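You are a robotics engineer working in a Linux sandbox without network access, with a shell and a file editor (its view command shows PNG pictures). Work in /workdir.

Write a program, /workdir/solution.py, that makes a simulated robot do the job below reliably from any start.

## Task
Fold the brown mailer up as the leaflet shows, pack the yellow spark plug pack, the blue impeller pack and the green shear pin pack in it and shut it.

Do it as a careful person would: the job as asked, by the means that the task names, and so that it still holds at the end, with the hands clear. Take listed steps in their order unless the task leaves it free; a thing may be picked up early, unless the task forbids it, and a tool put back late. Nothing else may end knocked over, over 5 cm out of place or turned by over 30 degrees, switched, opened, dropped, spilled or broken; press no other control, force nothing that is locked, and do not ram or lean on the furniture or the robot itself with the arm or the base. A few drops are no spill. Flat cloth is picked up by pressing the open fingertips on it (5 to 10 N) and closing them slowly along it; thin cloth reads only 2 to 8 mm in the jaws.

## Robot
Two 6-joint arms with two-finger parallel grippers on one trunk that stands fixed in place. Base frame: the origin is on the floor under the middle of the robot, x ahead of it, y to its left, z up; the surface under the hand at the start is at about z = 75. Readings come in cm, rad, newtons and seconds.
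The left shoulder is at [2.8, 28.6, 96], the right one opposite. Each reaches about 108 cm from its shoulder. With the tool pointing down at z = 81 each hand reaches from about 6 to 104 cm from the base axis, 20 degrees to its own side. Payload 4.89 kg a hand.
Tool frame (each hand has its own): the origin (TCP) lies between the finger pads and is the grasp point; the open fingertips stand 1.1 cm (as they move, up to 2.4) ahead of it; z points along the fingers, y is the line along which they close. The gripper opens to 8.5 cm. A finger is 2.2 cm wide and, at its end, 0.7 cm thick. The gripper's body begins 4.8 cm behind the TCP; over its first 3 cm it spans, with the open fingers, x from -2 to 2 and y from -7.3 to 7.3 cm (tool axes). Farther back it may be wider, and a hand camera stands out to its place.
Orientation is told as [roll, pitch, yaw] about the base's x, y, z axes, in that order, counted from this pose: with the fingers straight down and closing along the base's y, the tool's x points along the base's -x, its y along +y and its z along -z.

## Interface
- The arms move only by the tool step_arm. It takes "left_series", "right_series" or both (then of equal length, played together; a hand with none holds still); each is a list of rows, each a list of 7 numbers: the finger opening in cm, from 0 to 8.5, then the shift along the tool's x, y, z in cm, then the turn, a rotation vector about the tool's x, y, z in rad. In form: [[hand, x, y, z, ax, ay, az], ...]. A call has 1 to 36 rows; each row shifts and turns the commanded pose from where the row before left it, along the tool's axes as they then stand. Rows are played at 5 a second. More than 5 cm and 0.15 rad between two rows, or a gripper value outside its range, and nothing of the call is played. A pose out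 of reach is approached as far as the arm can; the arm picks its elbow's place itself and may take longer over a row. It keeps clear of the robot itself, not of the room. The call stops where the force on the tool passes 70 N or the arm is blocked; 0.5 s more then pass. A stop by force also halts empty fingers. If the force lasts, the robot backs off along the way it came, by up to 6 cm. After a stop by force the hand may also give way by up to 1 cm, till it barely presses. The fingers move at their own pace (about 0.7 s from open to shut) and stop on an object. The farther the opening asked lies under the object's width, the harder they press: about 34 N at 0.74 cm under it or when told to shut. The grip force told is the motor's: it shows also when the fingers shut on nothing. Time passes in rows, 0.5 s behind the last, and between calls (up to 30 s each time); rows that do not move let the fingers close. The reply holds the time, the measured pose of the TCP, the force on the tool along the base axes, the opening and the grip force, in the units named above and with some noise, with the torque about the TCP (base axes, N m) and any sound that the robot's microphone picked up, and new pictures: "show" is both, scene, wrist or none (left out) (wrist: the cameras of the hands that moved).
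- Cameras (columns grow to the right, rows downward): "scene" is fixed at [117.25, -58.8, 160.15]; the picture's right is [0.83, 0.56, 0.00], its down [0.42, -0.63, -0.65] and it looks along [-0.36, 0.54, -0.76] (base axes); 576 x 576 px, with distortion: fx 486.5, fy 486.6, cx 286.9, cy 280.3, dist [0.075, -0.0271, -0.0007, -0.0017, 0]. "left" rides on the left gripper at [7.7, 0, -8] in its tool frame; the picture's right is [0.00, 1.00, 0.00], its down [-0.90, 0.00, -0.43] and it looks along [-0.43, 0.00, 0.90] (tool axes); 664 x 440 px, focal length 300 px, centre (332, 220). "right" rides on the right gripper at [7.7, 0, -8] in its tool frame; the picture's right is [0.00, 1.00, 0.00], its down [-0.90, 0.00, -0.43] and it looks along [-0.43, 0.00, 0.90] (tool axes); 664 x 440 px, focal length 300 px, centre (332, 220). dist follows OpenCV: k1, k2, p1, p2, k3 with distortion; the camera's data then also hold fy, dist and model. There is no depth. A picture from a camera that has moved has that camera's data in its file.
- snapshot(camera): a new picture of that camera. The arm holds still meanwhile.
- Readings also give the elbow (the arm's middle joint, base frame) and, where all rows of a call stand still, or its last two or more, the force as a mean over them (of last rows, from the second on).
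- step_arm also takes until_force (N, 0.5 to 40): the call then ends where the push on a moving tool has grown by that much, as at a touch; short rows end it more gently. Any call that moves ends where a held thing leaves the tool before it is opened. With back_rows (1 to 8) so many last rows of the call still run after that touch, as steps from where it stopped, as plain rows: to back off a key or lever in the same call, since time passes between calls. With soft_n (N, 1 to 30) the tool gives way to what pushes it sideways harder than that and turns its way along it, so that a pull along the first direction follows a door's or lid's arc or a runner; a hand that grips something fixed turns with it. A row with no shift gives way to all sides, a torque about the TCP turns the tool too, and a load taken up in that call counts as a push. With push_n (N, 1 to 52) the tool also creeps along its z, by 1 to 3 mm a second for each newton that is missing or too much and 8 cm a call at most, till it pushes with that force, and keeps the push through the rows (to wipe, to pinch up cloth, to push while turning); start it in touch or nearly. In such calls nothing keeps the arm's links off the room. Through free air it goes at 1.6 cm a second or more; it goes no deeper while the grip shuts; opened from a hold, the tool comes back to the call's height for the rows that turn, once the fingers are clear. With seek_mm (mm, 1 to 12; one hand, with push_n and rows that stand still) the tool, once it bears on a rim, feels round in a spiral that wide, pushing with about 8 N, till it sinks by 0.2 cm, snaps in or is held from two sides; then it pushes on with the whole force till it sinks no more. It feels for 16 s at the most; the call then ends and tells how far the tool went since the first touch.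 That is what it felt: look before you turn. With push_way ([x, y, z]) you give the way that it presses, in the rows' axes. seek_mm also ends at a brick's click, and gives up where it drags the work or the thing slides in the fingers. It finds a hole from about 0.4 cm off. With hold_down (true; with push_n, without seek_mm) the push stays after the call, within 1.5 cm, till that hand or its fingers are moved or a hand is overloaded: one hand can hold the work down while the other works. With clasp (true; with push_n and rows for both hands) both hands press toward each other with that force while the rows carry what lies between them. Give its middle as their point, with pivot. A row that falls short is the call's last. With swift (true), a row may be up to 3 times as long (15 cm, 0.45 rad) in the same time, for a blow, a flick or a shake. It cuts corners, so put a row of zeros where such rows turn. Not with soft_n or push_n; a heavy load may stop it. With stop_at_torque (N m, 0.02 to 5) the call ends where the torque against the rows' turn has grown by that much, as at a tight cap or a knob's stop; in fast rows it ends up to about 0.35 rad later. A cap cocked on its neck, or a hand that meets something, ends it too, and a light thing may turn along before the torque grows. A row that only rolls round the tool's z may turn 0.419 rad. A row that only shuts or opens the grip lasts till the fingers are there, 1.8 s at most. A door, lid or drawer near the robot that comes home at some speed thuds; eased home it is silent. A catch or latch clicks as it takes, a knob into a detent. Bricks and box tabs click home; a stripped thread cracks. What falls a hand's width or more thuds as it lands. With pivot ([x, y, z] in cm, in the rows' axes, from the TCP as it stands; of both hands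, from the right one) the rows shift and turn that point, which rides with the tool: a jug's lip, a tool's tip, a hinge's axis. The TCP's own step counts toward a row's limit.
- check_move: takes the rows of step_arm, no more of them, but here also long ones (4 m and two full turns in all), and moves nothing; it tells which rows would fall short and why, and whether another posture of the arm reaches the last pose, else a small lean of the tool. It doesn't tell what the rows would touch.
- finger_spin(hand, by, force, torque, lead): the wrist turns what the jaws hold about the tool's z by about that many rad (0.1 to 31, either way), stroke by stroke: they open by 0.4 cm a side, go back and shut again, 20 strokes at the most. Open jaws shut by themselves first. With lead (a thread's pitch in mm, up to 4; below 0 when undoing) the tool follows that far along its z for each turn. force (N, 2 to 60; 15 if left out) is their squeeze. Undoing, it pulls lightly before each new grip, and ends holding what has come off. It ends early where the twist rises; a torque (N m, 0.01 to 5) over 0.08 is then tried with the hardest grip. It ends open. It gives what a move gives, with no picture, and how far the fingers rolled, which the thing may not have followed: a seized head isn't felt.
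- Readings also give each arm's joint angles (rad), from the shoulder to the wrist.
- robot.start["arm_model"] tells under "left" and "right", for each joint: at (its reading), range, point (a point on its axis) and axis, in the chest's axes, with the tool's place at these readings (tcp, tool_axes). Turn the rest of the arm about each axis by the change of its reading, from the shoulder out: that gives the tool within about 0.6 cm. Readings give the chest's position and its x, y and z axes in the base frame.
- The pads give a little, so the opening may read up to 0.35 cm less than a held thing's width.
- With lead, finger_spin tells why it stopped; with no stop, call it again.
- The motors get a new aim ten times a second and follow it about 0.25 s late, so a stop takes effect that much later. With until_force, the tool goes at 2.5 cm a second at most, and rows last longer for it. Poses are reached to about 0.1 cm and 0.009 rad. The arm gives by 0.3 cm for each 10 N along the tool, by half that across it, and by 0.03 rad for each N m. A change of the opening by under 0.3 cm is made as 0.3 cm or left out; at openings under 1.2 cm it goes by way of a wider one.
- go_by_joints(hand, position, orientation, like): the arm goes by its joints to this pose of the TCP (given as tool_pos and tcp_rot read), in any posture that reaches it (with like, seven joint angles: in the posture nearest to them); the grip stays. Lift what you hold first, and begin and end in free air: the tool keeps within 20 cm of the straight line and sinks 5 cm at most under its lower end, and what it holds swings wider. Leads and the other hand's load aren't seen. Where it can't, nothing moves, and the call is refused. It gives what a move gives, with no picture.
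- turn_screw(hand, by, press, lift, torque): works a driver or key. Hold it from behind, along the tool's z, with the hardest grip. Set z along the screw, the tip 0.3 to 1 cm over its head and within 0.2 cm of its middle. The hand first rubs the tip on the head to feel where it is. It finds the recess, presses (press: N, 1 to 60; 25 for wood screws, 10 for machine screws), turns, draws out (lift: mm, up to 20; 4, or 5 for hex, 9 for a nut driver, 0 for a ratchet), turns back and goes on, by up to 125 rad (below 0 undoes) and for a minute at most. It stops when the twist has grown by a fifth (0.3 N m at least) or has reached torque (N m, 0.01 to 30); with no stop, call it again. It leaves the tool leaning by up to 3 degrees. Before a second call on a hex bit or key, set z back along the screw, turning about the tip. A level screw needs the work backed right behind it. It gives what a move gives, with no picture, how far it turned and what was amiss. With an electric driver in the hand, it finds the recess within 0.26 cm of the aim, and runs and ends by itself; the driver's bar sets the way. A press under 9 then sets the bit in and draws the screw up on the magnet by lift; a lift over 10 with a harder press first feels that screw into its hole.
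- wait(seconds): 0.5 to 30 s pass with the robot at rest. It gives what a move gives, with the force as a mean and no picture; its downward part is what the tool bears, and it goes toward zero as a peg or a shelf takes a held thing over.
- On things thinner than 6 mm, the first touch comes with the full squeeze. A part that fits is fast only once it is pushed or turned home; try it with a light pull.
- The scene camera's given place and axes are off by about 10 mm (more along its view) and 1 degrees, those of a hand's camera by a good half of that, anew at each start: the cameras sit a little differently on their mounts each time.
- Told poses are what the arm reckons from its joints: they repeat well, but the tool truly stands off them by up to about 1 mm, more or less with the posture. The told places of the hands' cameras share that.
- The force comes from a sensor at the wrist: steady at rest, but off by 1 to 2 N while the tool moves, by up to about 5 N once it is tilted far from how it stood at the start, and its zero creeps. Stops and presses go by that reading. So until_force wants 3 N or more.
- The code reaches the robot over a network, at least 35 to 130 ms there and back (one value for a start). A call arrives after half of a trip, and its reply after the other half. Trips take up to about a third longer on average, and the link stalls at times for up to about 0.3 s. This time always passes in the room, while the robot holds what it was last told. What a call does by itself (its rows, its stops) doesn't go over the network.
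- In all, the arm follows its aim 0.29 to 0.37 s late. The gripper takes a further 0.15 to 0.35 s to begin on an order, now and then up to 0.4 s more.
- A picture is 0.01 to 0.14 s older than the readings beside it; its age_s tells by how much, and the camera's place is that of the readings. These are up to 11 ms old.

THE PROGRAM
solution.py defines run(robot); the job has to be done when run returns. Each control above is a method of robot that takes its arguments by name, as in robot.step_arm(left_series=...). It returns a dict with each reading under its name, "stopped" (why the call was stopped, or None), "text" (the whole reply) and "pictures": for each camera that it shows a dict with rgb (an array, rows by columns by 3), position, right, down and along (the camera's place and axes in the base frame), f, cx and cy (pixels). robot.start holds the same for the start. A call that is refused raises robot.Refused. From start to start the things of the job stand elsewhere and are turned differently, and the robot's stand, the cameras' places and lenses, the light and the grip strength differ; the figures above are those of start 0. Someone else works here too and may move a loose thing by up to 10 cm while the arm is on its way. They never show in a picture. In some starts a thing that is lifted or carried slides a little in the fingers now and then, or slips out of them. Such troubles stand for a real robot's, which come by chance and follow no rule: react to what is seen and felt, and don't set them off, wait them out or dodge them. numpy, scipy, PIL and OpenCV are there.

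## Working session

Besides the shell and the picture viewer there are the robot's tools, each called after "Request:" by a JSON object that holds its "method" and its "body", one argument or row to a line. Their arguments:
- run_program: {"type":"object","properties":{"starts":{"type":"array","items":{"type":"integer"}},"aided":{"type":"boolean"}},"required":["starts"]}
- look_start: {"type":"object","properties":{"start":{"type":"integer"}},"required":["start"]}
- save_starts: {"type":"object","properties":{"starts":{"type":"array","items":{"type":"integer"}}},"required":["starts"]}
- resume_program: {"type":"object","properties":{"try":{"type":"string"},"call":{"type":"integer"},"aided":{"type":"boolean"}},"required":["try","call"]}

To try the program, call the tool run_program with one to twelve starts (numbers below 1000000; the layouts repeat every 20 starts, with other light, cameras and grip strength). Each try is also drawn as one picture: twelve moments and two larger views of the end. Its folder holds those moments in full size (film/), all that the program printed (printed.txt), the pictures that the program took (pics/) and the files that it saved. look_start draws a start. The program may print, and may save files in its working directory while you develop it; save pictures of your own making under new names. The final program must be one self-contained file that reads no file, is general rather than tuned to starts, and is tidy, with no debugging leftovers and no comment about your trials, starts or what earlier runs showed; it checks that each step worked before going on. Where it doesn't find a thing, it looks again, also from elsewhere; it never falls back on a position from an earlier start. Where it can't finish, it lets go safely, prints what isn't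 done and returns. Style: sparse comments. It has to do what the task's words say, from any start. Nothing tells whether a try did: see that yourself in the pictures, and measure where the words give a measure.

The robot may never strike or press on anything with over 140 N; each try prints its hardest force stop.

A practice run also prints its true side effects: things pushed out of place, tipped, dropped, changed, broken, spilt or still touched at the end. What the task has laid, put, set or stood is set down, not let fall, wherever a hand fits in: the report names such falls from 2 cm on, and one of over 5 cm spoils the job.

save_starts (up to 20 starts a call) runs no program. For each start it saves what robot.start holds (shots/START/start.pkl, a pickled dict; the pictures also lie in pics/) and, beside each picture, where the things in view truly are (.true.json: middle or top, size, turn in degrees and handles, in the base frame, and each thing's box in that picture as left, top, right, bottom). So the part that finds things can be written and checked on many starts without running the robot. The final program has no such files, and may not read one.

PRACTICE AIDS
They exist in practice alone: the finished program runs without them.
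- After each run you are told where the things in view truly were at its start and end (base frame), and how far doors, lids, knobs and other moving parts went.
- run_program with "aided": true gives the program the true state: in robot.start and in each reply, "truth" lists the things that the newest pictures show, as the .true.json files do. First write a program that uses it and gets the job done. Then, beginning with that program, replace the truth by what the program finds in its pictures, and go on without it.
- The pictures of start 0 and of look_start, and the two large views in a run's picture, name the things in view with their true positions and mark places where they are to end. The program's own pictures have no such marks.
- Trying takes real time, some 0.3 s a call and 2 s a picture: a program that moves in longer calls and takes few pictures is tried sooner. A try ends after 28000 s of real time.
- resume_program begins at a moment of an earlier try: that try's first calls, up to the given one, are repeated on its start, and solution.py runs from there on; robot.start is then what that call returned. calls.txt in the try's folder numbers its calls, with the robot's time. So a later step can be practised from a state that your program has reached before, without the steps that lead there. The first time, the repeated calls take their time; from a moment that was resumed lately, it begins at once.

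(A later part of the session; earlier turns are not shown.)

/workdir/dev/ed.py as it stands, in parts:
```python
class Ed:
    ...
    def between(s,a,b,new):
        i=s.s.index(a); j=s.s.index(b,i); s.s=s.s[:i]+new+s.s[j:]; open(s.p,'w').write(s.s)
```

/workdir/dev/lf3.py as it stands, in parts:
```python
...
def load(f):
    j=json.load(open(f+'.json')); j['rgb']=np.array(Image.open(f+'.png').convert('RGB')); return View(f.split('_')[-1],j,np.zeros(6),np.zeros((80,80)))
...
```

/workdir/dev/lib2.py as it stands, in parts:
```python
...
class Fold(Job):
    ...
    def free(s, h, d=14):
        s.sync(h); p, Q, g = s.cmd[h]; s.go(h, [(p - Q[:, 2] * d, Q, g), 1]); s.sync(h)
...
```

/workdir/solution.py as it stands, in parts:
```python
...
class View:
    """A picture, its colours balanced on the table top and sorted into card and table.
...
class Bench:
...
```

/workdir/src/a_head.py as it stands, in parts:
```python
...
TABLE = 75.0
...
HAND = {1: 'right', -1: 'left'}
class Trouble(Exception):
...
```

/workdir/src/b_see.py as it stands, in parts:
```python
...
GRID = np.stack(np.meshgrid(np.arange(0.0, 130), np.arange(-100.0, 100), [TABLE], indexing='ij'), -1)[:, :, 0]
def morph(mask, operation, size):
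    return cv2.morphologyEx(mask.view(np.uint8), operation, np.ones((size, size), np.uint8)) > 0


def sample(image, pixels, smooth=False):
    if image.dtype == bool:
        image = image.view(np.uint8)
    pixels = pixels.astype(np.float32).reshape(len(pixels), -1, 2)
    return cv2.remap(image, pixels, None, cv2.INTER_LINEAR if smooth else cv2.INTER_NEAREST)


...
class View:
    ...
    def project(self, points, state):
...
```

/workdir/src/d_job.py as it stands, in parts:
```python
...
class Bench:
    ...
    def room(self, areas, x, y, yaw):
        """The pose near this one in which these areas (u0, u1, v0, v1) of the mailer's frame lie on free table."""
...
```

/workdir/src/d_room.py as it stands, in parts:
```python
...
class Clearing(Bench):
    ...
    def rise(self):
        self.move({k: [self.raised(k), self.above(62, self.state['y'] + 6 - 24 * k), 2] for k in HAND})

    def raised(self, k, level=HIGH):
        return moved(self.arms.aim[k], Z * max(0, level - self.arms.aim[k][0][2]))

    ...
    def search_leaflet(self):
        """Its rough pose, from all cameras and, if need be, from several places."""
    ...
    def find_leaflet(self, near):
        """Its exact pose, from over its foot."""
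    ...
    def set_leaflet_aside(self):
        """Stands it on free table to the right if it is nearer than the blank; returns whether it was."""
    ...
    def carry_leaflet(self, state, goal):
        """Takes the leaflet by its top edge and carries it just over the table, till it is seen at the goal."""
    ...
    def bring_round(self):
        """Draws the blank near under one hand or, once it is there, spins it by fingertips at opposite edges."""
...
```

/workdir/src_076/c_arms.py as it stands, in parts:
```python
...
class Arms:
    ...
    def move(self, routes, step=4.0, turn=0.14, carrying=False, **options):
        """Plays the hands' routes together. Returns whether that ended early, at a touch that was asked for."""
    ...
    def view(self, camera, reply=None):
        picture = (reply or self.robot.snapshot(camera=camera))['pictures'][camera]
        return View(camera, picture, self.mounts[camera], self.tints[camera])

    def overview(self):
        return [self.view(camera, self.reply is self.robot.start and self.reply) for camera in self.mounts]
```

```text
truly, parts that move: brown mailer back wall turns from 90 (shut) to 0 (open) degrees: -0 at the start, -0 to 146.4 on the way, 91.2 at the end; brown mailer front wall turns from 90 (shut) to 0 (open) degrees: 0 at the start, 0 to 146.3 on the way, 89.1 at the end; brown mailer left outer wall turns from 90 (shut) to 0 (open) degrees: 0 at the start, 0 to 90.4 on the way, 89.6 at the end; brown mailer left back ear turns from 90 (shut) to 0 (open) degrees: 0 at the start, -24.7 to 148.7 on the way, 89.6 at the end; brown mailer right outer wall turns from 90 (shut) to 0 (open) degrees: 0 at the start, 0 to 90.4 on the way, 89.6 at the end; brown mailer right back ear turns from 90 (shut) to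 0 (open) degrees: 0 at the start, -23.5 to 150.6 on the way, 89.6 at the end; brown mailer lid turns from 90 (shut) to 0 (open) degrees: -0 at the start, -0 to 90 on the way, 90 at the end; brown mailer left wall top turns from 90 (shut) to 0 (open) degrees: 0 at the start, -0.5 to 81.5 on the way, 80.5 at the end
end 13 552

start 94: the program ran to its end; ended at 528 s after 277 calls; force stops 0; side effects: none; picture: runs/077_start94/film.png
truly, at the start (base frame, cm): brown mailer middle [53.4, 14.7, 75.1], turned -69.0 degrees; yellow spark plug pack middle [67.8, -27.5, 77.1], turned -112.0 degrees; brown mailer inside top [53.8, 14.8, 75.3], turned -69.0 degrees; blue impeller pack middle [61.3, -24.9, 77.2], turned -112.0 degrees; green shear pin pack middle [53.9, -21.9, 76.9], turned -112.0 degrees; brown mailer back wall middle [62.1, 18.0, 75.1], turned to -0.0 degrees (shut 90.0, open 0.0); brown mailer front wall middle [44.8, 11.4, 75.1], turned to 0.0 degrees (shut 90.0, open 0.0); brown mailer left outer wall middle [48.6, 27.3, 75.1], turned to 0.0 degrees (shut 90.0, open 0.0); brown mailer left back ear middle [57.4, 29.9, 75.1], turned to 0.0 degrees (shut 90.0, open 0.0); brown mailer right outer wall middle [58.3, 2.1, 75.1], turned to 0.0 degrees (shut 90.0, open 0.0); brown mailer left front ear middle [40.3, 23.3, 75.1], turned to -0.0 degrees (shut 90.0, open 0.0); brown mailer left wall top middle [47.3, 30.5, 75.1], turned to 0.0 degrees (shut 90.0, open 0.0); brown mailer right back ear middle [66.6, 6.1, 75.1], turned to 0.0 degrees (shut 90.0, open 0.0); spares board middle [59.9, -24.3, 75.4], turned -112.0 degrees; brown mailer right front ear middle [49.4, -0.5, 75.1], turned to -0.0 degrees (shut 90.0, open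 0.0); brown mailer lid middle [70.7, 21.3, 75.1], turned to -0.0 degrees (shut 90.0, open 0.0)
truly, at the end (base frame, cm): brown mailer right wall top middle [58.6, 4.5, 81.5], turned to 80.9 degrees (shut 90.0, open 0.0); brown mailer left wall top middle [64.2, 23.7, 81.5], turned to 84.7 degrees (shut 90.0, open 0.0); brown mailer right outer wall middle [58.5, 4.1, 78.3], turned to 89.6 degrees (shut 90.0, open 0.0); brown mailer left outer wall middle [64.3, 24.0, 78.3], turned to 89.6 degrees (shut 90.0, open 0.0); brown mailer right lid wing middle [58.8, 5.2, 79.0], turned to 89.0 degrees (shut 90.0, open 0.0); brown mailer right inner wall middle [58.7, 4.8, 78.5], turned to 98.4 degrees (shut 90.0, open 0.0); brown mailer left lid wing middle [64.0, 23.0, 79.0], turned to 89.0 degrees (shut 90.0, open 0.0); brown mailer left inner wall middle [64.1, 23.3, 78.4], turned to 94.6 degrees (shut 90.0, open 0.0); spares board middle [59.9, -24.3, 75.4], turned -112.0 degrees; brown mailer lid middle [61.4, 14.1, 81.3], turned to 90.1 degrees (shut 90.0, open 0.0); brown mailer tuck flap middle [55.7, 15.7, 78.4], turned to 89.6 degrees (shut 90.0, open 0.0); brown mailer front wall middle [55.5, 15.8, 78.3], turned to 89.2 degrees (shut 90.0, open 0.0); brown mailer back wall middle [67.2, 12.4, 78.3], turned to 91.2 degrees (shut 90.0, open 0.0)
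truly, parts that move: brown mailer back wall turns from 90 (shut) to 0 (open) degrees: -0 at the start, -0 to 146.1 on the way, 91.2 at the end; brown mailer front wall turns from 90 (shut) to 0 (open) degrees: 0 at the start, 0 to 146 on the way, 89.2 at the end; brown mailer left outer wall turns from 90 (shut) to 0 (open) degrees: 0 at the start, 0 to 90.4 on the way, 89.6 at the end; brown mailer left back ear turns from 90 (shut) to 0 (open) degrees: 0 at the start, -23.8 to 148.1 on the way, 89.6 at the end; brown mailer right outer wall turns from 90 (shut) to 0 (open) degrees: 0 at the start, 0 to 90.4 on the way, 89.6 at the end; brown mailer left front ear turns from 90 (shut) to 0 (open) degrees: -0 at the start, -26.9 to 148.2 on the way, 89.5 at the end; brown mailer left wall top turns from 90 (shut) to 0 (open) degrees: 0 at the start, -0.5 to 85.5 on the way, 84.7 at the end; brown mailer right back ear turns from 90 (shut) to 0 (open) degrees: 0 at the start, -23.2 to 150.1 on the way, 89.6 at the end
end 13 527

start 96: the program ran to its end; ended at 538 s after 275 calls; force stops 0; side effects: none; picture: runs/077_start96/film.png
truly, at the start (base frame, cm): brown mailer middle [53.3, 10.0, 75.1], turned -65.0 degrees; yellow spark plug pack middle [65.0, -23.7, 77.1], turned -89.0 degrees; brown mailer inside top [53.7, 10.1, 75.3], turned -65.0 degrees; blue impeller pack middle [58.0, -23.8, 77.2], turned -89.0 degrees; green shear pin pack middle [50.0, -23.9, 76.9], turned -89.0 degrees; brown mailer back wall middle [61.8, 13.9, 75.1], turned to -0.0 degrees (shut 90.0, open 0.0); brown mailer lid middle [70.1, 17.7, 75.1], turned to -0.0 degrees (shut 90.0, open 0.0); brown mailer left back ear middle [56.3, 25.4, 75.1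], turned to 0.0 degrees (shut 90.0, open 0.0); brown mailer left lid wing middle [65.3, 28.2, 75.1], turned to 0.0 degrees (shut 90.0, open 0.0); brown mailer left outer wall middle [47.6, 22.2, 75.1], turned to 0.0 degrees (shut 90.0, open 0.0); brown mailer tuck flap middle [78.0, 21.4, 75.1], turned to -0.0 degrees (shut 90.0, open 0.0); brown mailer right back ear middle [67.0, 2.3, 75.1], turned to 0.0 degrees (shut 90.0, open 0.0); brown mailer right lid wing middle [75.0, 7.3, 75.1], turned to 0.0 degrees (shut 90.0, open 0.0); brown mailer left wall top middle [46.2, 25.4, 75.1], turned to 0.0 degrees (shut 90.0, open 0.0); brown mailer left inner wall middle [44.7, 28.5, 75.1], turned to 0.0 degrees (shut 90.0, open 0.0); spares board middle [56.5, -23.8, 75.4], turned -89.0 degrees
truly, at the end (base frame, cm): brown mailer right wall top middle [55.7, 2.6, 81.5], turned to 83.8 degrees (shut 90.0, open 0.0); brown mailer left wall top middle [61.5, 21.8, 81.5], turned to 80.3 degrees (shut 90.0, open 0.0); brown mailer right outer wall middle [55.6, 2.3, 78.3], turned to 89.6 degrees (shut 90.0, open 0.0); brown mailer left outer wall middle [61.6, 22.1, 78.3], turned to 89.6 degrees (shut 90.0, open 0.0); brown mailer right inner wall middle [55.8, 3.0, 78.4], turned to 95.5 degrees (shut 90.0, open 0.0); brown mailer right lid wing middle [55.9, 3.4, 78.9], turned to 89.0 degrees (shut 90.0, open 0.0); brown mailer left inner wall middle [61.4, 21.4, 78.5], turned to 99.0 degrees (shut 90.0, open 0.0); spares board middle [56.5, -23.8, 75.4], turned -89.0 degrees; brown mailer lid middle [58.6, 12.2, 81.2], turned to 90.7 degrees (shut 90.0, open 0.0); brown mailer front wall middle [52.7, 14.0, 78.3], turned to 89.2 degrees (shut 90.0, open 0.0); brown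 mailer tuck flap middle [53.0, 13.9, 78.2], turned to 88.9 degrees (shut 90.0, open 0.0); brown mailer back wall middle [64.4, 10.5, 78.3], turned to 91.2 degrees (shut 90.0, open 0.0); mailer leaflet middle [94.8, 19.5, 88.3], turned -76.0 degrees
truly, parts that move: brown mailer back wall turns from 90 (shut) to 0 (open) degrees: -0 at the start, -0 to 146.3 on the way, 91.2 at the end; brown mailer lid turns from 90 (shut) to 0 (open) degrees: -0 at the start, -0 to 90.7 on the way, 90.7 at the end; brown mailer left back ear turns from 90 (shut) to 0 (open) degrees: 0 at the start, -24.2 to 147.1 on the way, 89.6 at the end; brown mailer left lid wing turns from 90 (shut) to 0 (open) degrees: 0 at the start, 0 to 90.6 on the way, 89 at the end; brown mailer left outer wall turns from 90 (shut) to 0 (open) degrees: 0 at the start, 0 to 90.4 on the way, 89.6 at the end; brown mailer tuck flap turns from 90 (shut) to 0 (open) degrees: -0 at the start, -1 to 111.3 on the way, 88.9 at the end; brown mailer right back ear turns from 90 (shut) to 0 (open) degrees: 0 at the start, -23.6 to 149 on the way, 89.6 at the end; brown mailer right lid wing turns from 90 (shut) to 0 (open) degrees: 0 at the start, 0 to 89.4 on the way, 89 at the end
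end 13 537

start 99: the program ran to its end; ended at 534 s after 277 calls; force stops 0; side effects: none; picture: runs/077_start99/film.png
truly, at the start (base frame, cm): brown mailer middle [46.5, 17.9, 75.1], turned -52.0 degrees; yellow spark plug pack middle [47.6, -12.5, 77.1], turned 57.0 degrees; brown mailer inside top [46.8, 18.2, 75.3], turned -52.0 degrees; blue impeller pack middle [53.4, -16.3, 77.2], turned 57.0 degrees; green shear pin pack middle [60.1, -20.7, 76.9], turned 57.0 degrees; brown mailer lid middle [60.9, 29.4, 75.1], turned to 0.0 degrees (shut 90.0, open 0.0); brown mailer tuck flap middle [67.8, 34.8, 75.1], turned to -0.0 degrees (shut 90.0, open 0.0); brown mailer back wall middle [53.8, 23.7, 75.1], turned to -0.0 degrees (shut 90.0, open 0.0); brown mailer left lid wing middle [53.9, 38.5, 75.1], turned to 0.0 degrees (shut 90.0, open 0.0); brown mailer right lid wing middle [68.2, 20.4, 75.1], turned to 0.0 degrees (shut 90.0, open 0.0); spares board middle [54.6, -17.1, 75.4], turned 57.0 degrees; brown mailer left back ear middle [45.8, 33.6, 75.1], turned to 0.0 degrees (shut 90.0, open 0.0); brown mailer right back ear middle [61.6, 13.7, 75.1], turned to 0.0 degrees (shut 90.0, open 0.0); brown mailer left outer wall middle [38.1, 28.5, 75.1], turned to 0.0 degrees (shut 90.0, open 0.0); brown mailer right outer wall middle [54.9, 7.4, 75.1], turned to 0.0 degrees (shut 90.0, open 0.0); brown mailer left wall top middle [35.9, 31.3, 75.1], turned to 0.0 degrees (shut 90.0, open 0.0)
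truly, at the end (base frame, cm): brown mailer right wall top middle [52.0, 4.6, 81.5], turned to 81.4 degrees (shut 90.0, open 0.0); brown mailer left wall top middle [57.7, 23.8, 81.5], turned to 81.9 degrees (shut 90.0, open 0.0); brown mailer right outer wall middle [51.9, 4.2, 78.3], turned to 89.6 degrees (shut 90.0, open 0.0); brown mailer left outer wall middle [57.8, 24.1, 78.3], turned to 89.6 degrees (shut 90.0, open 0.0); brown mailer right lid wing middle [52.2, 5.3, 79.0], turned to 89.0 degrees (shut 90.0, open 0.0); brown mailer right inner wall middle [52.1, 4.9, 78.5], turned to 97.9 degrees (shut 90.0, open 0.0); brown mailer left lid wing middle [57.4, 23.0, 79.0], turned to 89.0 degrees (shut 90.0, open 0.0); brown mailer left inner wall middle [57.6, 23.4, 78.4], turned to 97.4 degrees (shut 90.0, open 0.0); spares board middle [54.6, -17.1, 75.4], turned 57.0 degrees; brown mailer lid middle [54.8, 14.2, 81.4], turned to 89.6 degrees (shut 90.0, open 0.0); brown mailer tuck flap middle [49.2, 15.8, 78.5], turned to 90.1 degrees (shut 90.0, open 0.0); brown mailer front wall middle [48.9, 15.9, 78.3], turned to 89.2 degrees (shut 90.0, open 0.0); brown mailer back wall middle [60.7, 12.4, 78.3], turned to 91.2 degrees (shut 90.0, open 0.0)
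truly, parts that move: brown mailer lid turns from 90 (shut) to 0 (open) degrees: 0 at the start, 0 to 89.6 on the way, 89.6 at the end; brown mailer tuck flap turns from 90 (shut) to 0 (open) degrees: -0 at the start, -0.7 to 111.4 on the way, 90.1 at the end; brown mailer back wall turns from 90 (shut) to 0 (open) degrees: -0 at the start, -0 to 146.5 on the way, 91.2 at the end; brown mailer left lid wing turns from 90 (shut) to 0 (open) degrees: 0 at the start, 0 to 90.5 on the way, 89 at the end; brown mailer right lid wing turns from 90 (shut) to 0 (open) degrees: 0 at the start, 0 to 89.5 on the way, 89 at the end; brown mailer left back ear turns from 90 (shut) to 0 (open) degrees: 0 at the start, -25 to 146.9 on the way, 89.6 at the end; brown mailer right back ear turns from 90 (shut) to 0 (open) degrees: 0 at the start, -23.9 to 149.1 on the way, 89.5 at the end; brown mailer left outer wall turns from 90 (shut) to 0 (open) degrees: 0 at the start, 0 to 90.4 on the way, 89.6 at the end
end 13 534
```

```bash
cd /workdir; sed -n 1,40p runs/077_start100/log.txt | cut -c1-260 | grep -v '^  File\|^    ' | tail -n 14; for s in 20 40 60 140 160; do grep "   leaflet" runs/077_start$s/log.txt | sed -n 3p | cut -c1-160; done; for s in 20 40 60 140 160; do grep -c "bring_round R" runs/077_start$s/log.txt; grep "survey" runs/077_start$s/log.txt | grep "^   survey" | sed 's/.*\] //' | tr '\n' ' '; echo; done
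```

```text
10 17s prepare>rise R[-18.02 27.61 34.62]F[-1 0 0]g0.00 L[30.  27.57 34.59]F[0 0 0]g0.00 | 
   leaflet rough 13 [(185, 1.0), (183, 1.0), (185, 1.0), (6, 0.15)] {'x': 55.2, 'y': -20.3, 'yaw': 86.3}
14 20s prepare>set_leaflet_aside>find_leaflet>find_leaflet R[-2.21 34.45 34.68]F[-1 0 0]g0.00 | 
   leaflet 15 [(74, 1.0)] {'x': 55.3, 'y': -20.3, 'yaw': 86.3} ([45.4, -19.7, 88.3], 86.0, 0)
16 24s prepare>set_leaflet_aside>carry_leaflet R[-1.11 50.36 28.06]F[0 0 0]g5.99 | 
17 26s prepare>set_leaflet_aside>carry_leaflet R[-1.21 48.16 24.32]F[1 0 0]g5.99 | 
18 28s prepare>set_leaflet_aside>carry_leaflet>set_gap R[-1.22 47.92 23.84]F[1 0 1]g0.29 | 
19 36s prepare>set_leaflet_aside>carry_leaflet R[-46.31 27.28 24.96]F[ 0 -1 -3]g0.29 | 
20 39s prepare>set_leaflet_aside>carry_leaflet R[-59.48 16.57 24.94]F[ 0 -1 -3]g0.29 | 
21 41s prepare>set_leaflet_aside>carry_leaflet R[-59.48 16.67 23.75]F[ 0 0 -2]g0.29 | 
22 42s prepare>set_leaflet_aside>carry_leaflet>relax R[-59.71 16.69 23.9 ]F[-1 -1 1]g5.00 | 
23 44s prepare>set_leaflet_aside>carry_leaflet R[-62.35 16.8  28.62]F[-1 0 0]g5.00 |  right hand out of reach, approached as far as the arm can: row 3 (row 3: joint 3 at its end (1 is at the shoulder); short by 0.6 cm and 0.0 rad)
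Traceback (most recent call last):
<run_path>.Trouble: the right hand does not reach
   leaflet 25 [(69, 1.0)] {'x': 71.1, 'y': -61.9, 'yaw': 180.0} ([71.1, -71.8, 88.3], 180.0, 0)
   leaflet 25 [(71, 1.0)] {'x': 69.7, 'y': -63.1, 'yaw': 179.7} ([69.8, -72.7, 88.3], 180.0, 0)
   leaflet 25 [(70, 1.0)] {'x': 70.8, 'y': -62.1, 'yaw': 180.0} ([70.7, -71.9, 88.3], 180.0, 0)
   leaflet 25 [(70, 1.0)] {'x': 69.9, 'y': -62.9, 'yaw': 180.1} ([70.0, -72.7, 88.3], 180.0, 0)
   leaflet 25 [(68, 1.0)] {'x': 71.5, 'y': -62.3, 'yaw': 180.3} ([71.5, -72.0, 88.3], -180.0, 0)
6
{'x': 89.5, 'y': -18.1, 'yaw': 89.9} -1 {'x': 89.5, 'y': -18.1, 'yaw': 89.9} -1 {'x': 67.1, 'y': -19.2, 'yaw': 90.7} -1 {'x': 61.0, 'y': -20.9, 'yaw': 91.0} -1 {'x': 58.4, 'y': -24.4, 'yaw': 25.3} -1 {'x': 59.3, 'y': -28.6, 'yaw': -46.8} -1 {'x': 55.0, 'y': -29.9, 'yaw': -46.4} -1 {'x': 53.2, 'y': -28.5, 'yaw': -78.6} -1 
6
{'x': 89.5, 'y': -18.5, 'yaw': 89.7} -1 {'x': 89.5, 'y': -18.5, 'yaw': 89.6} -1 {'x': 67.7, 'y': -19.3, 'yaw': 90.2} -1 {'x': 61.0, 'y': -21.2, 'yaw': 90.1} -1 {'x': 60.8, 'y': -25.9, 'yaw': 46.4} -1 {'x': 59.5, 'y': -27.0, 'yaw': 24.4} -1 {'x': 55.2, 'y': -27.4, 'yaw': -54.7} -1 {'x': 54.3, 'y': -24.5, 'yaw': -90.8} -1 
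6
{'x': 89.5, 'y': -18.1, 'yaw': 90.1} -1 {'x': 89.5, 'y': -18.1, 'yaw': 90.1} -1 {'x': 69.5, 'y': -19.7, 'yaw': 90.0} -1 {'x': 61.5, 'y': -22.0, 'yaw': 89.8} -1 {'x': 58.2, 'y': -24.2, 'yaw': 29.7} -1 {'x': 57.5, 'y': -24.4, 'yaw': 23.5} -1 {'x': 52.9, 'y': -22.1, 'yaw': -68.6} -1 {'x': 52.6, 'y': -20.0, 'yaw': -90.2} -1 
5
{'x': 89.5, 'y': -18.2, 'yaw': 89.9} -1 {'x': 89.5, 'y': -18.2, 'yaw': 89.8} -1 {'x': 65.1, 'y': -19.4, 'yaw': 90.5} -1 {'x': 62.2, 'y': -22.3, 'yaw': 27.7} -1 {'x': 57.5, 'y': -21.3, 'yaw': -59.4} -1 {'x': 54.1, 'y': -22.8, 'yaw': -59.2} -1 {'x': 53.3, 'y': -20.2, 'yaw': -90.6} -1 
7
{'x': 89.5, 'y': -18.2, 'yaw': 90.0} -1 {'x': 89.5, 'y': -18.2, 'yaw': 90.0} -1 {'x': 67.6, 'y': -19.6, 'yaw': 89.5} -1 {'x': 61.5, 'y': -22.0, 'yaw': 89.2} -1 {'x': 61.1, 'y': -27.3, 'yaw': 35.7} -1 {'x': 60.2, 'y': -27.6, 'yaw': 24.2} -1 {'x': 56.1, 'y': -27.0, 'yaw': -64.6} -1 {'x': 53.6, 'y': -28.3, 'yaw': -64.4} -1 {'x': 53.2, 'y': -25.8, 'yaw': -90.3} -1 
```

```bash
cd /workdir && python3 - <<'EOF'
import cv2, numpy as np
ims=[cv2.imread(f'runs/077_start{s}/free9.png') for s in (20,40,60,100,140,160)]
ims=[cv2.resize(i[::-1,::-1],None,fx=2,fy=2,interpolation=cv2.INTER_NEAREST) for i in ims]
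ims=[cv2.copyMakeBorder(i,2,2,2,2,cv2.BORDER_CONSTANT,value=(0,0,255)) for i in ims]
cv2.imwrite('/tmp/free.png',np.vstack([np.hstack(ims[:3]),np.hstack(ims[3:])]))
EOF
```

```text
(no output)
```

View /tmp/free.png

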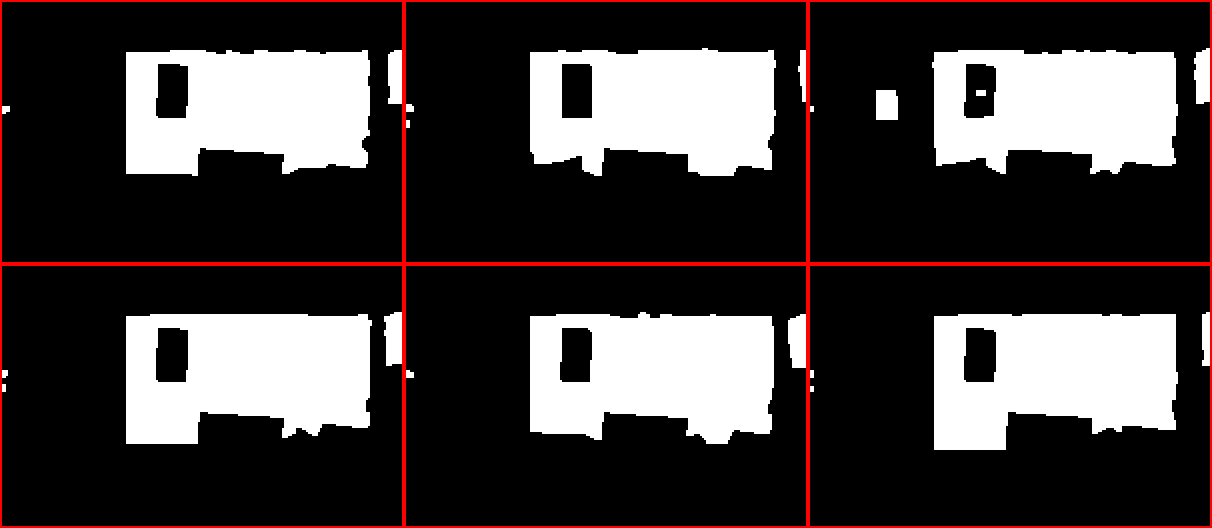

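```bash
cd /workdir && cat dev/clr.py | head -40; for p in "71 -62" "68 -62" "66 -62" "66 -64"; do echo "== $p"; python3 dev/clr.py 077_start20 $p 2>&1 | tail -n 12 | cut -c1-150; done
```

```text
import sys,glob
sys.path.insert(0,'dev'); from feas import *
import feas
def sheet(P,x,y,yaw):
    L=(P-(x,y,75))@Rz(yaw); q=L[...,1:]; d=np.minimum(seg(q,(0,0),(14.9,26.3)),seg(q,(0,0),(19.3,0))); return np.hypot(d,np.maximum(abs(L[...,0])-21,0))
x,y=map(float,sys.argv[2:4]); lim=float(sys.argv[4]) if len(sys.argv)>4 else 7; moved=False
for n,w,k,path in pickle.load(open(glob.glob(f'runs/{sys.argv[1]}*')[0]+'/paths.pkl','rb')):
    if 'carry' in w: moved=True
    if not path: continue
    m,S,r=arm(k,np.array([p[0] for p in path]),np.array([p[1] for p in path]))
    c=(sheet(S,*((x,y,180) if moved or 'prepare' not in w else (55.2,-20.2,86)))-r).min() if 'carry' not in w else 99
    o=np.min([box(S,(50,54,78),(12,10,4)),box(S,(45.5,55,85),(7.5,6.5,7)),box(S,(71.5,42,79),(5.4,1.8,4.5)),box(S,(28,80,85),(2,44,12))],0); o=(o-r).min()
    if min(m.min()*2,c,o)<lim: print(n,w[-40:],'R' if k>0 else 'L','reach %.1f leaflet %.1f counter %.1f'%(m.min(),c,o))
== 71 -62
274 side_wall L reach 21.2 leaflet 67.2 counter 2.3
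276 side_wall L reach 23.3 leaflet 58.0 counter 6.6
307 side_wall R reach 23.1 leaflet 6.7 counter 66.1
327 pack>approach L reach 2.1 leaflet 71.6 counter 7.1
329 pack>approach L reach 2.1 leaflet 75.5 counter 6.9
331 pack>pick L reach 3.7 leaflet 75.3 counter 6.8
332 pack>pick L reach 3.8 leaflet 75.2 counter 6.5
333 pack>pick>set_gap L reach 4.1 leaflet 75.2 counter 6.5
334 pack>set_down L reach 3.7 leaflet 61.2 counter 6.6
421 tuck_flap L reach 15.3 leaflet 66.6 counter 4.0
439 put_leaflet_back>carry_leaflet R reach 0.6 leaflet 99.0 counter 65.5
440 put_leaflet_back>carry_leaflet R reach 3.2 leaflet 99.0 counter 71.8
== 68 -62
274 side_wall L reach 21.2 leaflet 67.2 counter 2.3
276 side_wall L reach 23.3 leaflet 58.0 counter 6.6
307 side_wall R reach 23.1 leaflet 6.7 counter 66.1
327 pack>approach L reach 2.1 leaflet 71.6 counter 7.1
329 pack>approach L reach 2.1 leaflet 75.5 counter 6.9
331 pack>pick L reach 3.7 leaflet 75.4 counter 6.8
332 pack>pick L reach 3.8 leaflet 75.2 counter 6.5
333 pack>pick>set_gap L reach 4.1 leaflet 75.2 counter 6.5
334 pack>set_down L reach 3.7 leaflet 61.2 counter 6.6
421 tuck_flap L reach 15.3 leaflet 66.6 counter 4.0
439 put_leaflet_back>carry_leaflet R reach 0.6 leaflet 99.0 counter 65.5
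440 put_leaflet_back>carry_leaflet R reach 3.2 leaflet 99.0 counter 71.8
== 66 -62
274 side_wall L reach 21.2 leaflet 67.2 counter 2.3
276 side_wall L reach 23.3 leaflet 58.0 counter 6.6
307 side_wall R reach 23.1 leaflet 6.7 counter 66.1
327 pack>approach L reach 2.1 leaflet 71.6 counter 7.1
329 pack>approach L reach 2.1 leaflet 75.6 counter 6.9
331 pack>pick L reach 3.7 leaflet 75.4 counter 6.8
332 pack>pick L reach 3.8 leaflet 75.3 counter 6.5
333 pack>pick>set_gap L reach 4.1 leaflet 75.3 counter 6.5
334 pack>set_down L reach 3.7 leaflet 61.2 counter 6.6
421 tuck_flap L reach 15.3 leaflet 66.6 counter 4.0
439 put_leaflet_back>carry_leaflet R reach 0.6 leaflet 99.0 counter 65.5
440 put_leaflet_back>carry_leaflet R reach 3.2 leaflet 99.0 counter 71.8
== 66 -64
263 ears>ear L reach 21.8 leaflet 54.1 counter 7.0
274 side_wall L reach 21.2 leaflet 69.2 counter 2.3
276 side_wall L reach 23.3 leaflet 60.0 counter 6.6
327 pack>approach L reach 2.1 leaflet 73.5 counter 7.1
329 pack>approach L reach 2.1 leaflet 77.6 counter 6.9
331 pack>pick L reach 3.7 leaflet 77.4 counter 6.8
332 pack>pick L reach 3.8 leaflet 77.3 counter 6.5
333 pack>pick>set_gap L reach 4.1 leaflet 77.3 counter 6.5
334 pack>set_down L reach 3.7 leaflet 63.1 counter 6.6
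421 tuck_flap L reach 15.3 leaflet 68.6 counter 4.0
439 put_leaflet_back>carry_leaflet R reach 0.6 leaflet 99.0 counter 65.5
440 put_leaflet_back>carry_leaflet R reach 3.2 leaflet 99.0 counter 71.8
```

```bash
cd /workdir && python3 - <<'EOF'
import sys
sys.path.insert(0,'dev')
from ed import Ed
e=Ed('b_see.py')
e('''def outline_offsets(view''', '''def bare_table(views):
    """The cells of GRID in which a hand's camera sees the table top."""
    seen = sum(sample(view.table, view.project(GRID, {})) for view in views if view.camera != 'scene')
    return morph(seen > 0, cv2.MORPH_OPEN, 3)


def outline_offsets(view''')
e=Ed('d_job.py')
e("""        free = morph(sum(sample(view.table, view.project(GRID, {})) for view in views) > 0, cv2.MORPH_OPEN, 3)
        blank = np.zeros(free.shape, np.uint8)
""", """        blank = np.zeros(GRID.shape[:2], np.uint8)
""")
e("morph(free | morph(blank", "morph(bare_table(views) | morph(blank")
e=Ed('d_room.py')
e.between("            self.rise()\n            if self.home or not", "        raise Trouble('the flat mailer does not come round')", """            try:
                self.rise()
                if self.aside or not self.set_leaflet_aside():
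                    self.bring_round()
            except Trouble as trouble:
                print(f'making room: {trouble}')
            self.move({k: [self.raised(k, TABLE + 10)] for k in HAND})
""")
e("""            views = self.arms.overview()
""", """            views = self.arms.overview()
            self.free |= bare_table(views)
""")
e("""        self.home = self.find_leaflet(rough)
        x, y, yaw = self.room([(-22, 22, -2, 18)], 66, self.state['y'] - 48, 180)
        self.aside = self.carry_leaflet(self.home, {'x': x, 'y': y, 'yaw': yaw})
""", """        state = self.find_leaflet(rough)
        self.home = self.home or state
        x, y, yaw = self.room([(-21, 21, -2, 18)], 66, self.state['y'] - 48, 180)
        self.aside = self.carry_leaflet(state, {'x': x, 'y': y, 'yaw': yaw})
""")
e("self.find_leaflet(self.aside)", "self.find_leaflet(self.aside or self.search_leaflet())")
EOF
./mk.sh; python3 -c "import solution"; awk 'length>120' src/*.py; ls runs/077_start100/pics | head -40 | tr '\n' ' '; head -c 600 runs/077_start100/pics/$(ls runs/077_start100/pics | grep json | head -1)
```

```text
000_left.json 000_left.png 000_right.json 000_right.png 000_scene.json 000_scene.png 002_right.json 002_right.png 003_left.json 003_left.png 006_right.json 006_right.png 007_left.json 007_left.png 009_right.json 009_right.png 010_left.json 010_left.png 013_scene.json 013_scene.png 014_left.json 014_left.png 015_right.json 015_right.png 017_right.json 017_right.png {"position": [46.11, 15.75, 110.74], "right": [0.001, 1.0, -0.0025], "down": [0.9024, 0.0002, 0.4309], "along": [0.4309, -0.0027, -0.9024], "f": 300.5, "cx": 332.0, "cy": 220.0, "age_s": 0.051}
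```

```bash
cd /workdir && cat > /tmp/t.py <<'EOF'
import sys,json,glob,cv2,numpy as np
sys.path.insert(0,'/workdir')
from solution import *
for s in (20,40,60,100,140,160):
    d=f'/workdir/runs/077_start{s}/'
    free=cv2.imread(d+'free9.png',0)>0
    views=[]
    for n,c in (('014','left'),('015','right')):
        f=glob.glob(d+f'pics/{n}_{c}.png')
        if not f: print(s,'no pic',n); continue
        p=json.load(open(f[0][:-4]+'.json')); p['rgb']=cv2.imread(f[0])[...,::-1]
        views.append(View(c,p,np.zeros(6),np.zeros((80,80))))
    b=Bench.__new__(Bench); b.free=free
    a=b.room([(-21,21,-2,18)],66,-66.2,180)
    b.free=free|bare_table(views)
    print(s,a,b.room([(-21,21,-2,18)],66,-66.2,180),[v.position for v in views])
EOF
python3 /tmp/t.py
```

```text
20 (np.float64(70.0), np.float64(-62.0), 180) (np.float64(68.0), np.float64(-63.0), 180) [array([ 54.32,  11.96, 120.08]), array([ 54.41, -36.13, 120.09])]
40 (np.float64(69.0), np.float64(-63.0), 180) (np.float64(68.0), np.float64(-64.0), 180) [array([ 54.37,  11.54, 119.99]), array([ 54.23, -36.67, 120.06])]
60 (np.float64(70.0), np.float64(-63.0), 180) (np.float64(69.0), np.float64(-63.0), 180) [array([ 54.3 ,  12.03, 120.08]), array([ 54.32, -35.96, 120.06])]
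100 (np.float64(72.0), np.float64(-64.0), 180) (np.float64(67.0), np.float64(-60.0), 180) [array([ 54.32,  11.91, 120.04]), array([ 54.3 , -36.11, 120.02])]
140 (np.float64(69.0), np.float64(-63.0), 180) (np.float64(67.0), np.float64(-63.0), 180) [array([ 54.25,  11.82, 120.  ]), array([ 54.26, -36.26, 120.03])]
160 (np.float64(71.0), np.float64(-63.0), 180) (np.float64(69.0), np.float64(-64.0), 180) [array([ 54.3 ,  11.76, 120.02]), array([ 54.29, -36.37, 120.07])]
```

Request:
{"method": "run_program", "body": {
  "starts": [200,201,202,204,205,206,208,209,210,212,213,215],
  "aided": false
}}

```text
start 200: the program ran to its end; ended at 868 s after 471 calls; force stops 0; side effects: none; picture: runs/078_start200/film.png
truly, at the start (base frame, cm): brown mailer middle [89.5, -18.2, 75.1], turned 90.0 degrees; yellow spark plug pack middle [76.0, 14.5, 77.1], turned 88.0 degrees; brown mailer inside top [89.1, -18.2, 75.3], turned 90.0 degrees; blue impeller pack middle [83.0, 14.3, 77.2], turned 88.0 degrees; green shear pin pack middle [91.0, 14.0, 76.9], turned 88.0 degrees; mailer leaflet middle [45.4, -19.7, 88.3], turned 86.0 degrees; brown mailer tuck flap middle [62.3, -18.2, 75.1], turned to -0.0 degrees (shut 90.0, open 0.0); brown mailer lid middle [71.1, -18.2, 75.1], turned to -0.0 degrees (shut 90.0, open 0.0); brown mailer left lid wing middle [71.0, -29.7, 75.1], turned to 0.0 degrees (shut 90.0, open 0.0); brown mailer right lid wing middle [71.0, -6.6, 75.1], turned to 0.0 degrees (shut 90.0, open 0.0); brown mailer back wall middle [80.2, -18.2, 75.1], turned to -0.0 degrees (shut 90.0, open 0.0); brown mailer left back ear middle [80.3, -30.9, 75.1], turned to 0.0 degrees (shut 90.0, open 0.0); brown mailer right back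 ear middle [80.4, -5.5, 75.1], turned to 0.0 degrees (shut 90.0, open 0.0); plug tester hood middle [48.2, 55.0, 87.7], turned to -0.0 degrees (shut 0.0, open 100.0); used spark plug middle [69.0, 44.5, 79.4], turned 0.0 degrees; used spark plug middle [72.6, 44.5, 79.4], turned 0.0 degrees
truly, at the end (base frame, cm): brown mailer left wall top middle [69.3, 2.6, 81.5], turned to 84.2 degrees (shut 90.0, open 0.0); brown mailer right wall top middle [63.7, -16.6, 81.5], turned to 82.4 degrees (shut 90.0, open 0.0); mailer leaflet middle [45.1, -19.6, 88.3], turned 86.0 degrees; brown mailer left outer wall middle [69.4, 2.9, 78.3], turned to 89.6 degrees (shut 90.0, open 0.0); brown mailer left lid wing middle [69.1, 1.8, 78.9], turned to 89.0 degrees (shut 90.0, open 0.0); brown mailer left inner wall middle [69.2, 2.2, 78.4], turned to 95.1 degrees (shut 90.0, open 0.0); used spark plug middle [69.0, 44.5, 79.4], turned 0.0 degrees; brown mailer right outer wall middle [63.6, -17.0, 78.3], turned to 89.6 degrees (shut 90.0, open 0.0); used spark plug middle [72.6, 44.5, 79.4], turned 0.0 degrees; brown mailer right lid wing middle [63.9, -15.9, 78.9], turned to 89.0 degrees (shut 90.0, open 0.0); brown mailer right inner wall middle [63.8, -16.3, 78.4], turned to 96.9 degrees (shut 90.0, open 0.0); plug tester hood middle [48.2, 55.0, 87.7], turned to -0.0 degrees (shut 0.0, open 100.0); spark plug block middle [72.6, 44.5, 76.5], turned 0.0 degrees; brown mailer lid middle [66.5, -7.0, 81.3], turned to 90.7 degrees (shut 90.0, open 0.0); spares board middle [84.5, 14.2, 75.4], turned 88.0 degrees; brown mailer front wall middle [60.6, -5.3, 78.3], turned to 89.2 degrees (shut 90.0, open 0.0)
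truly, parts that move: brown mailer tuck flap turns from 90 (shut) to 0 (open) degrees: -0 at the start, -0.9 to 110.2 on the way, 89 at the end; brown mailer lid turns from 90 (shut) to 0 (open) degrees: -0 at the start, -0 to 90.7 on the way, 90.7 at the end; brown mailer left lid wing turns from 90 (shut) to 0 (open) degrees: 0 at the start, 0 to 89.7 on the way, 89 at the end; brown mailer right lid wing turns from 90 (shut) to 0 (open) degrees: 0 at the start, 0 to 90.3 on the way, 89 at the end; brown mailer back wall turns from 90 (shut) to 0 (open) degrees: -0 at the start, -0.1 to 146.5 on the way, 91.1 at the end; brown mailer left back ear turns from 90 (shut) to 0 (open) degrees: 0 at the start, -24.9 to 147.8 on the way, 89.6 at the end; brown mailer right back ear turns from 90 (shut) to 0 (open) degrees: 0 at the start, -24.4 to 147.8 on the way, 89.6 at the end; plug tester hood turns from 0 (shut) to 100 (open) degrees: -0 at the start, -0 to -0 on the way, -0 at the end
packing the green shear pin pack: a finger landed on something
the mailer is packed and shut

start 201: the program ran to its end; ended at 548 s after 287 calls; force stops 0; side effects: none; picture: runs/078_start201/film.png
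truly, at the start (base frame, cm): brown mailer middle [53.2, 9.5, 75.2], turned -122.0 degrees; yellow spark plug pack middle [57.8, -24.2, 77.1], turned -91.0 degrees; brown mailer inside top [53.5, 9.3, 75.3], turned -122.0 degrees; blue impeller pack middle [50.8, -24.1, 77.2], turned -91.0 degrees; green shear pin pack middle [42.8, -23.9, 76.9], turned -91.0 degrees; brown mailer front wall middle [45.3, 14.4, 75.2], turned to -0.0 degrees (shut 90.0, open 0.0); brown mailer left outer wall middle [60.3, 21.0, 75.2], turned to -0.0 degrees (shut 90.0, open 0.0); brown mailer back wall middle [61.1, 4.7, 75.2], turned to -0.0 degrees (shut 90.0, open 0.0); spares board middle [49.3, -24.0, 75.4], turned -91.0 degrees; brown mailer left front ear middle [52.1, 25.2, 75.2], turned to -0.0 degrees (shut 90.0, open 0.0); brown mailer left back ear middle [67.7, 15.6, 75.2], turned to 0.0 degrees (shut 90.0, open 0.0); brown mailer left wall top middle [62.1, 24.0, 75.2], turned to 0.0 degrees (shut 90.0, open 0.0); brown mailer right outer wall middle [46.1, -2.0, 75.2], turned to -0.0 degrees (shut 90.0, open 0.0); brown mailer left inner wall middle [63.9, 26.9, 75.2], turned to 0.0 degrees (shut 90.0, open 0.0); brown mailer right front ear middle [38.7, 3.5, 75.2], turned to -0.0 degrees (shut 90.0, open 0.0); brown mailer right back ear middle [54.3, -6.1, 75.2], turned to -0.0 degrees (shut 90.0, open 0.0)
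truly, at the end (base frame, cm): brown mailer right wall top middle [52.4, -1.5, 81.5], turned to 80.9 degrees (shut 90.0, open 0.0); brown mailer left wall top middle [58.2, 17.7, 81.5], turned to 86.8 degrees (shut 90.0, open 0.0); spares board middle [49.3, -24.0, 75.4], turned -91.0 degrees; brown mailer right outer wall middle [52.3, -1.8, 78.3], turned to 89.6 degrees (shut 90.0, open 0.0); brown mailer left outer wall middle [58.3, 18.0, 78.3], turned to 89.6 degrees (shut 90.0, open 0.0); brown mailer right inner wall middle [52.5, -1.1, 78.5], turned to 98.4 degrees (shut 90.0, open 0.0); brown mailer right lid wing middle [52.6, -0.8, 78.9], turned to 89.0 degrees (shut 90.0, open 0.0); brown mailer left lid wing middle [58.0, 16.9, 78.9], turned to 89.0 degrees (shut 90.0, open 0.0); brown mailer left inner wall middle [58.1, 17.3, 78.4], turned to 92.6 degrees (shut 90.0, open 0.0); brown mailer lid middle [55.3, 8.1, 81.3], turned to 90.5 degrees (shut 90.0, open 0.0); brown mailer tuck flap middle [49.7, 9.8, 78.3], turned to 89.1 degrees (shut 90.0, open 0.0); brown mailer front wall middle [49.4, 9.9, 78.3], turned to 89.1 degrees (shut 90.0, open 0.0); brown mailer back wall middle [61.1, 6.3, 78.3], turned to 91.2 degrees (shut 90.0, open 0.0); mailer leaflet middle [89.1, 19.7, 88.3], turned -81.0 degrees
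truly, parts that move: brown mailer front wall turns from 90 (shut) to 0 (open) degrees: -0 at the start, -0 to 144.1 on the way, 89.1 at the end; brown mailer left outer wall turns from 90 (shut) to 0 (open) degrees: -0 at the start, -0 to 90.4 on the way, 89.6 at the end; brown mailer back wall turns from 90 (shut) to 0 (open) degrees: -0 at the start, -0 to 91.2 on the way, 91.2 at the end; brown mailer left front ear turns from 90 (shut) to 0 (open) degrees: -0 at the start, -21.4 to 149 on the way, 89.5 at the end; brown mailer left back ear turns from 90 (shut) to 0 (open) degrees: 0 at the start, -25.8 to 145.5 on the way, 89.6 at the end; brown mailer left wall top turns from 90 (shut) to 0 (open) degrees: 0 at the start, -0.5 to 88.1 on the way, 86.8 at the end; brown mailer right outer wall turns from 90 (shut) to 0 (open) degrees: -0 at the start, -0 to 90.5 on the way, 89.6 at the end; brown mailer left inner wall turns from 90 (shut) to 0 (open) degrees: 0 at the start, 0 to 117.7 on the way, 92.6 at the end
the mailer is packed and shut

start 202: the program ran to its end; ended at 551 s after 281 calls; force stops 0; side effects: none; picture: runs/078_start202/film.png
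truly, at the start (base frame, cm): brown mailer middle [46.3, 17.7, 75.1], turned -74.0 degrees; yellow spark plug pack middle [59.5, -17.5, 77.1], turned -91.0 degrees; brown mailer inside top [46.6, 17.8, 75.3], turned -74.0 degrees; blue impeller pack middle [52.5, -17.4, 77.2], turned -91.0 degrees; green shear pin pack middle [44.5, -17.2, 76.9], turned -91.0 degrees; brown mailer lid middle [64.0, 22.9, 75.1], turned to -0.0 degrees (shut 90.0, open 0.0); brown mailer tuck flap middle [72.4, 25.4, 75.1], turned to -0.0 degrees (shut 90.0, open 0.0); brown mailer left lid wing middle [60.8, 34.0, 75.1], turned to 0.0 degrees (shut 90.0, open 0.0); mailer leaflet middle [91.1, 19.5, 88.3], turned -93.0 degrees; brown mailer right lid wing middle [67.3, 11.9, 75.1], turned to 0.0 degrees (shut 90.0, open 0.0); brown mailer back wall middle [55.2, 20.3, 75.1], turned to -0.0 degrees (shut 90.0, open 0.0); spares board middle [51.0, -17.3, 75.4], turned -91.0 degrees; brown mailer left back ear middle [51.5, 32.5, 75.1], turned to 0.0 degrees (shut 90.0, open 0.0); brown mailer right back ear middle [58.6, 8.1, 75.1], turned to 0.0 degrees (shut 90.0, open 0.0); brown mailer right inner wall middle [52.0, -1.9, 75.1], turned to 0.0 degrees (shut 90.0, open 0.0); used spark plug middle [66.0, -49.5, 79.4], turned 180.0 degrees
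truly, at the end (base frame, cm): brown mailer right wall top middle [54.6, 4.5, 81.5], turned to 82.2 degrees (shut 90.0, open 0.0); brown mailer left wall top middle [60.2, 23.8, 81.5], turned to 87.5 degrees (shut 90.0, open 0.0); spares board middle [51.0, -17.3, 75.4], turned -91.0 degrees; brown mailer right outer wall middle [54.5, 4.2, 78.3], turned to 89.6 degrees (shut 90.0, open 0.0); brown mailer left outer wall middle [60.3, 24.1, 78.3], turned to 89.6 degrees (shut 90.0, open 0.0); brown mailer right lid wing middle [54.8, 5.3, 79.0], turned to 89.0 degrees (shut 90.0, open 0.0); brown mailer right inner wall middle [54.7, 4.9, 78.4], turned to 97.1 degrees (shut 90.0, open 0.0); brown mailer left lid wing middle [60.0, 23.0, 79.0], turned to 89.0 degrees (shut 90.0, open 0.0); brown mailer left inner wall middle [60.1, 23.4, 78.4], turned to 91.9 degrees (shut 90.0, open 0.0); brown mailer lid middle [57.4, 14.1, 81.3], turned to 90.0 degrees (shut 90.0, open 0.0); brown mailer tuck flap middle [51.8, 15.8, 78.4], turned to 89.6 degrees (shut 90.0, open 0.0); brown mailer front wall middle [51.5, 15.9, 78.3], turned to 89.1 degrees (shut 90.0, open 0.0); brown mailer back wall middle [63.2, 12.4, 78.3], turned to 91.2 degrees (shut 90.0, open 0.0); mailer leaflet middle [91.1, 19.5, 88.3], turned -93.0 degrees
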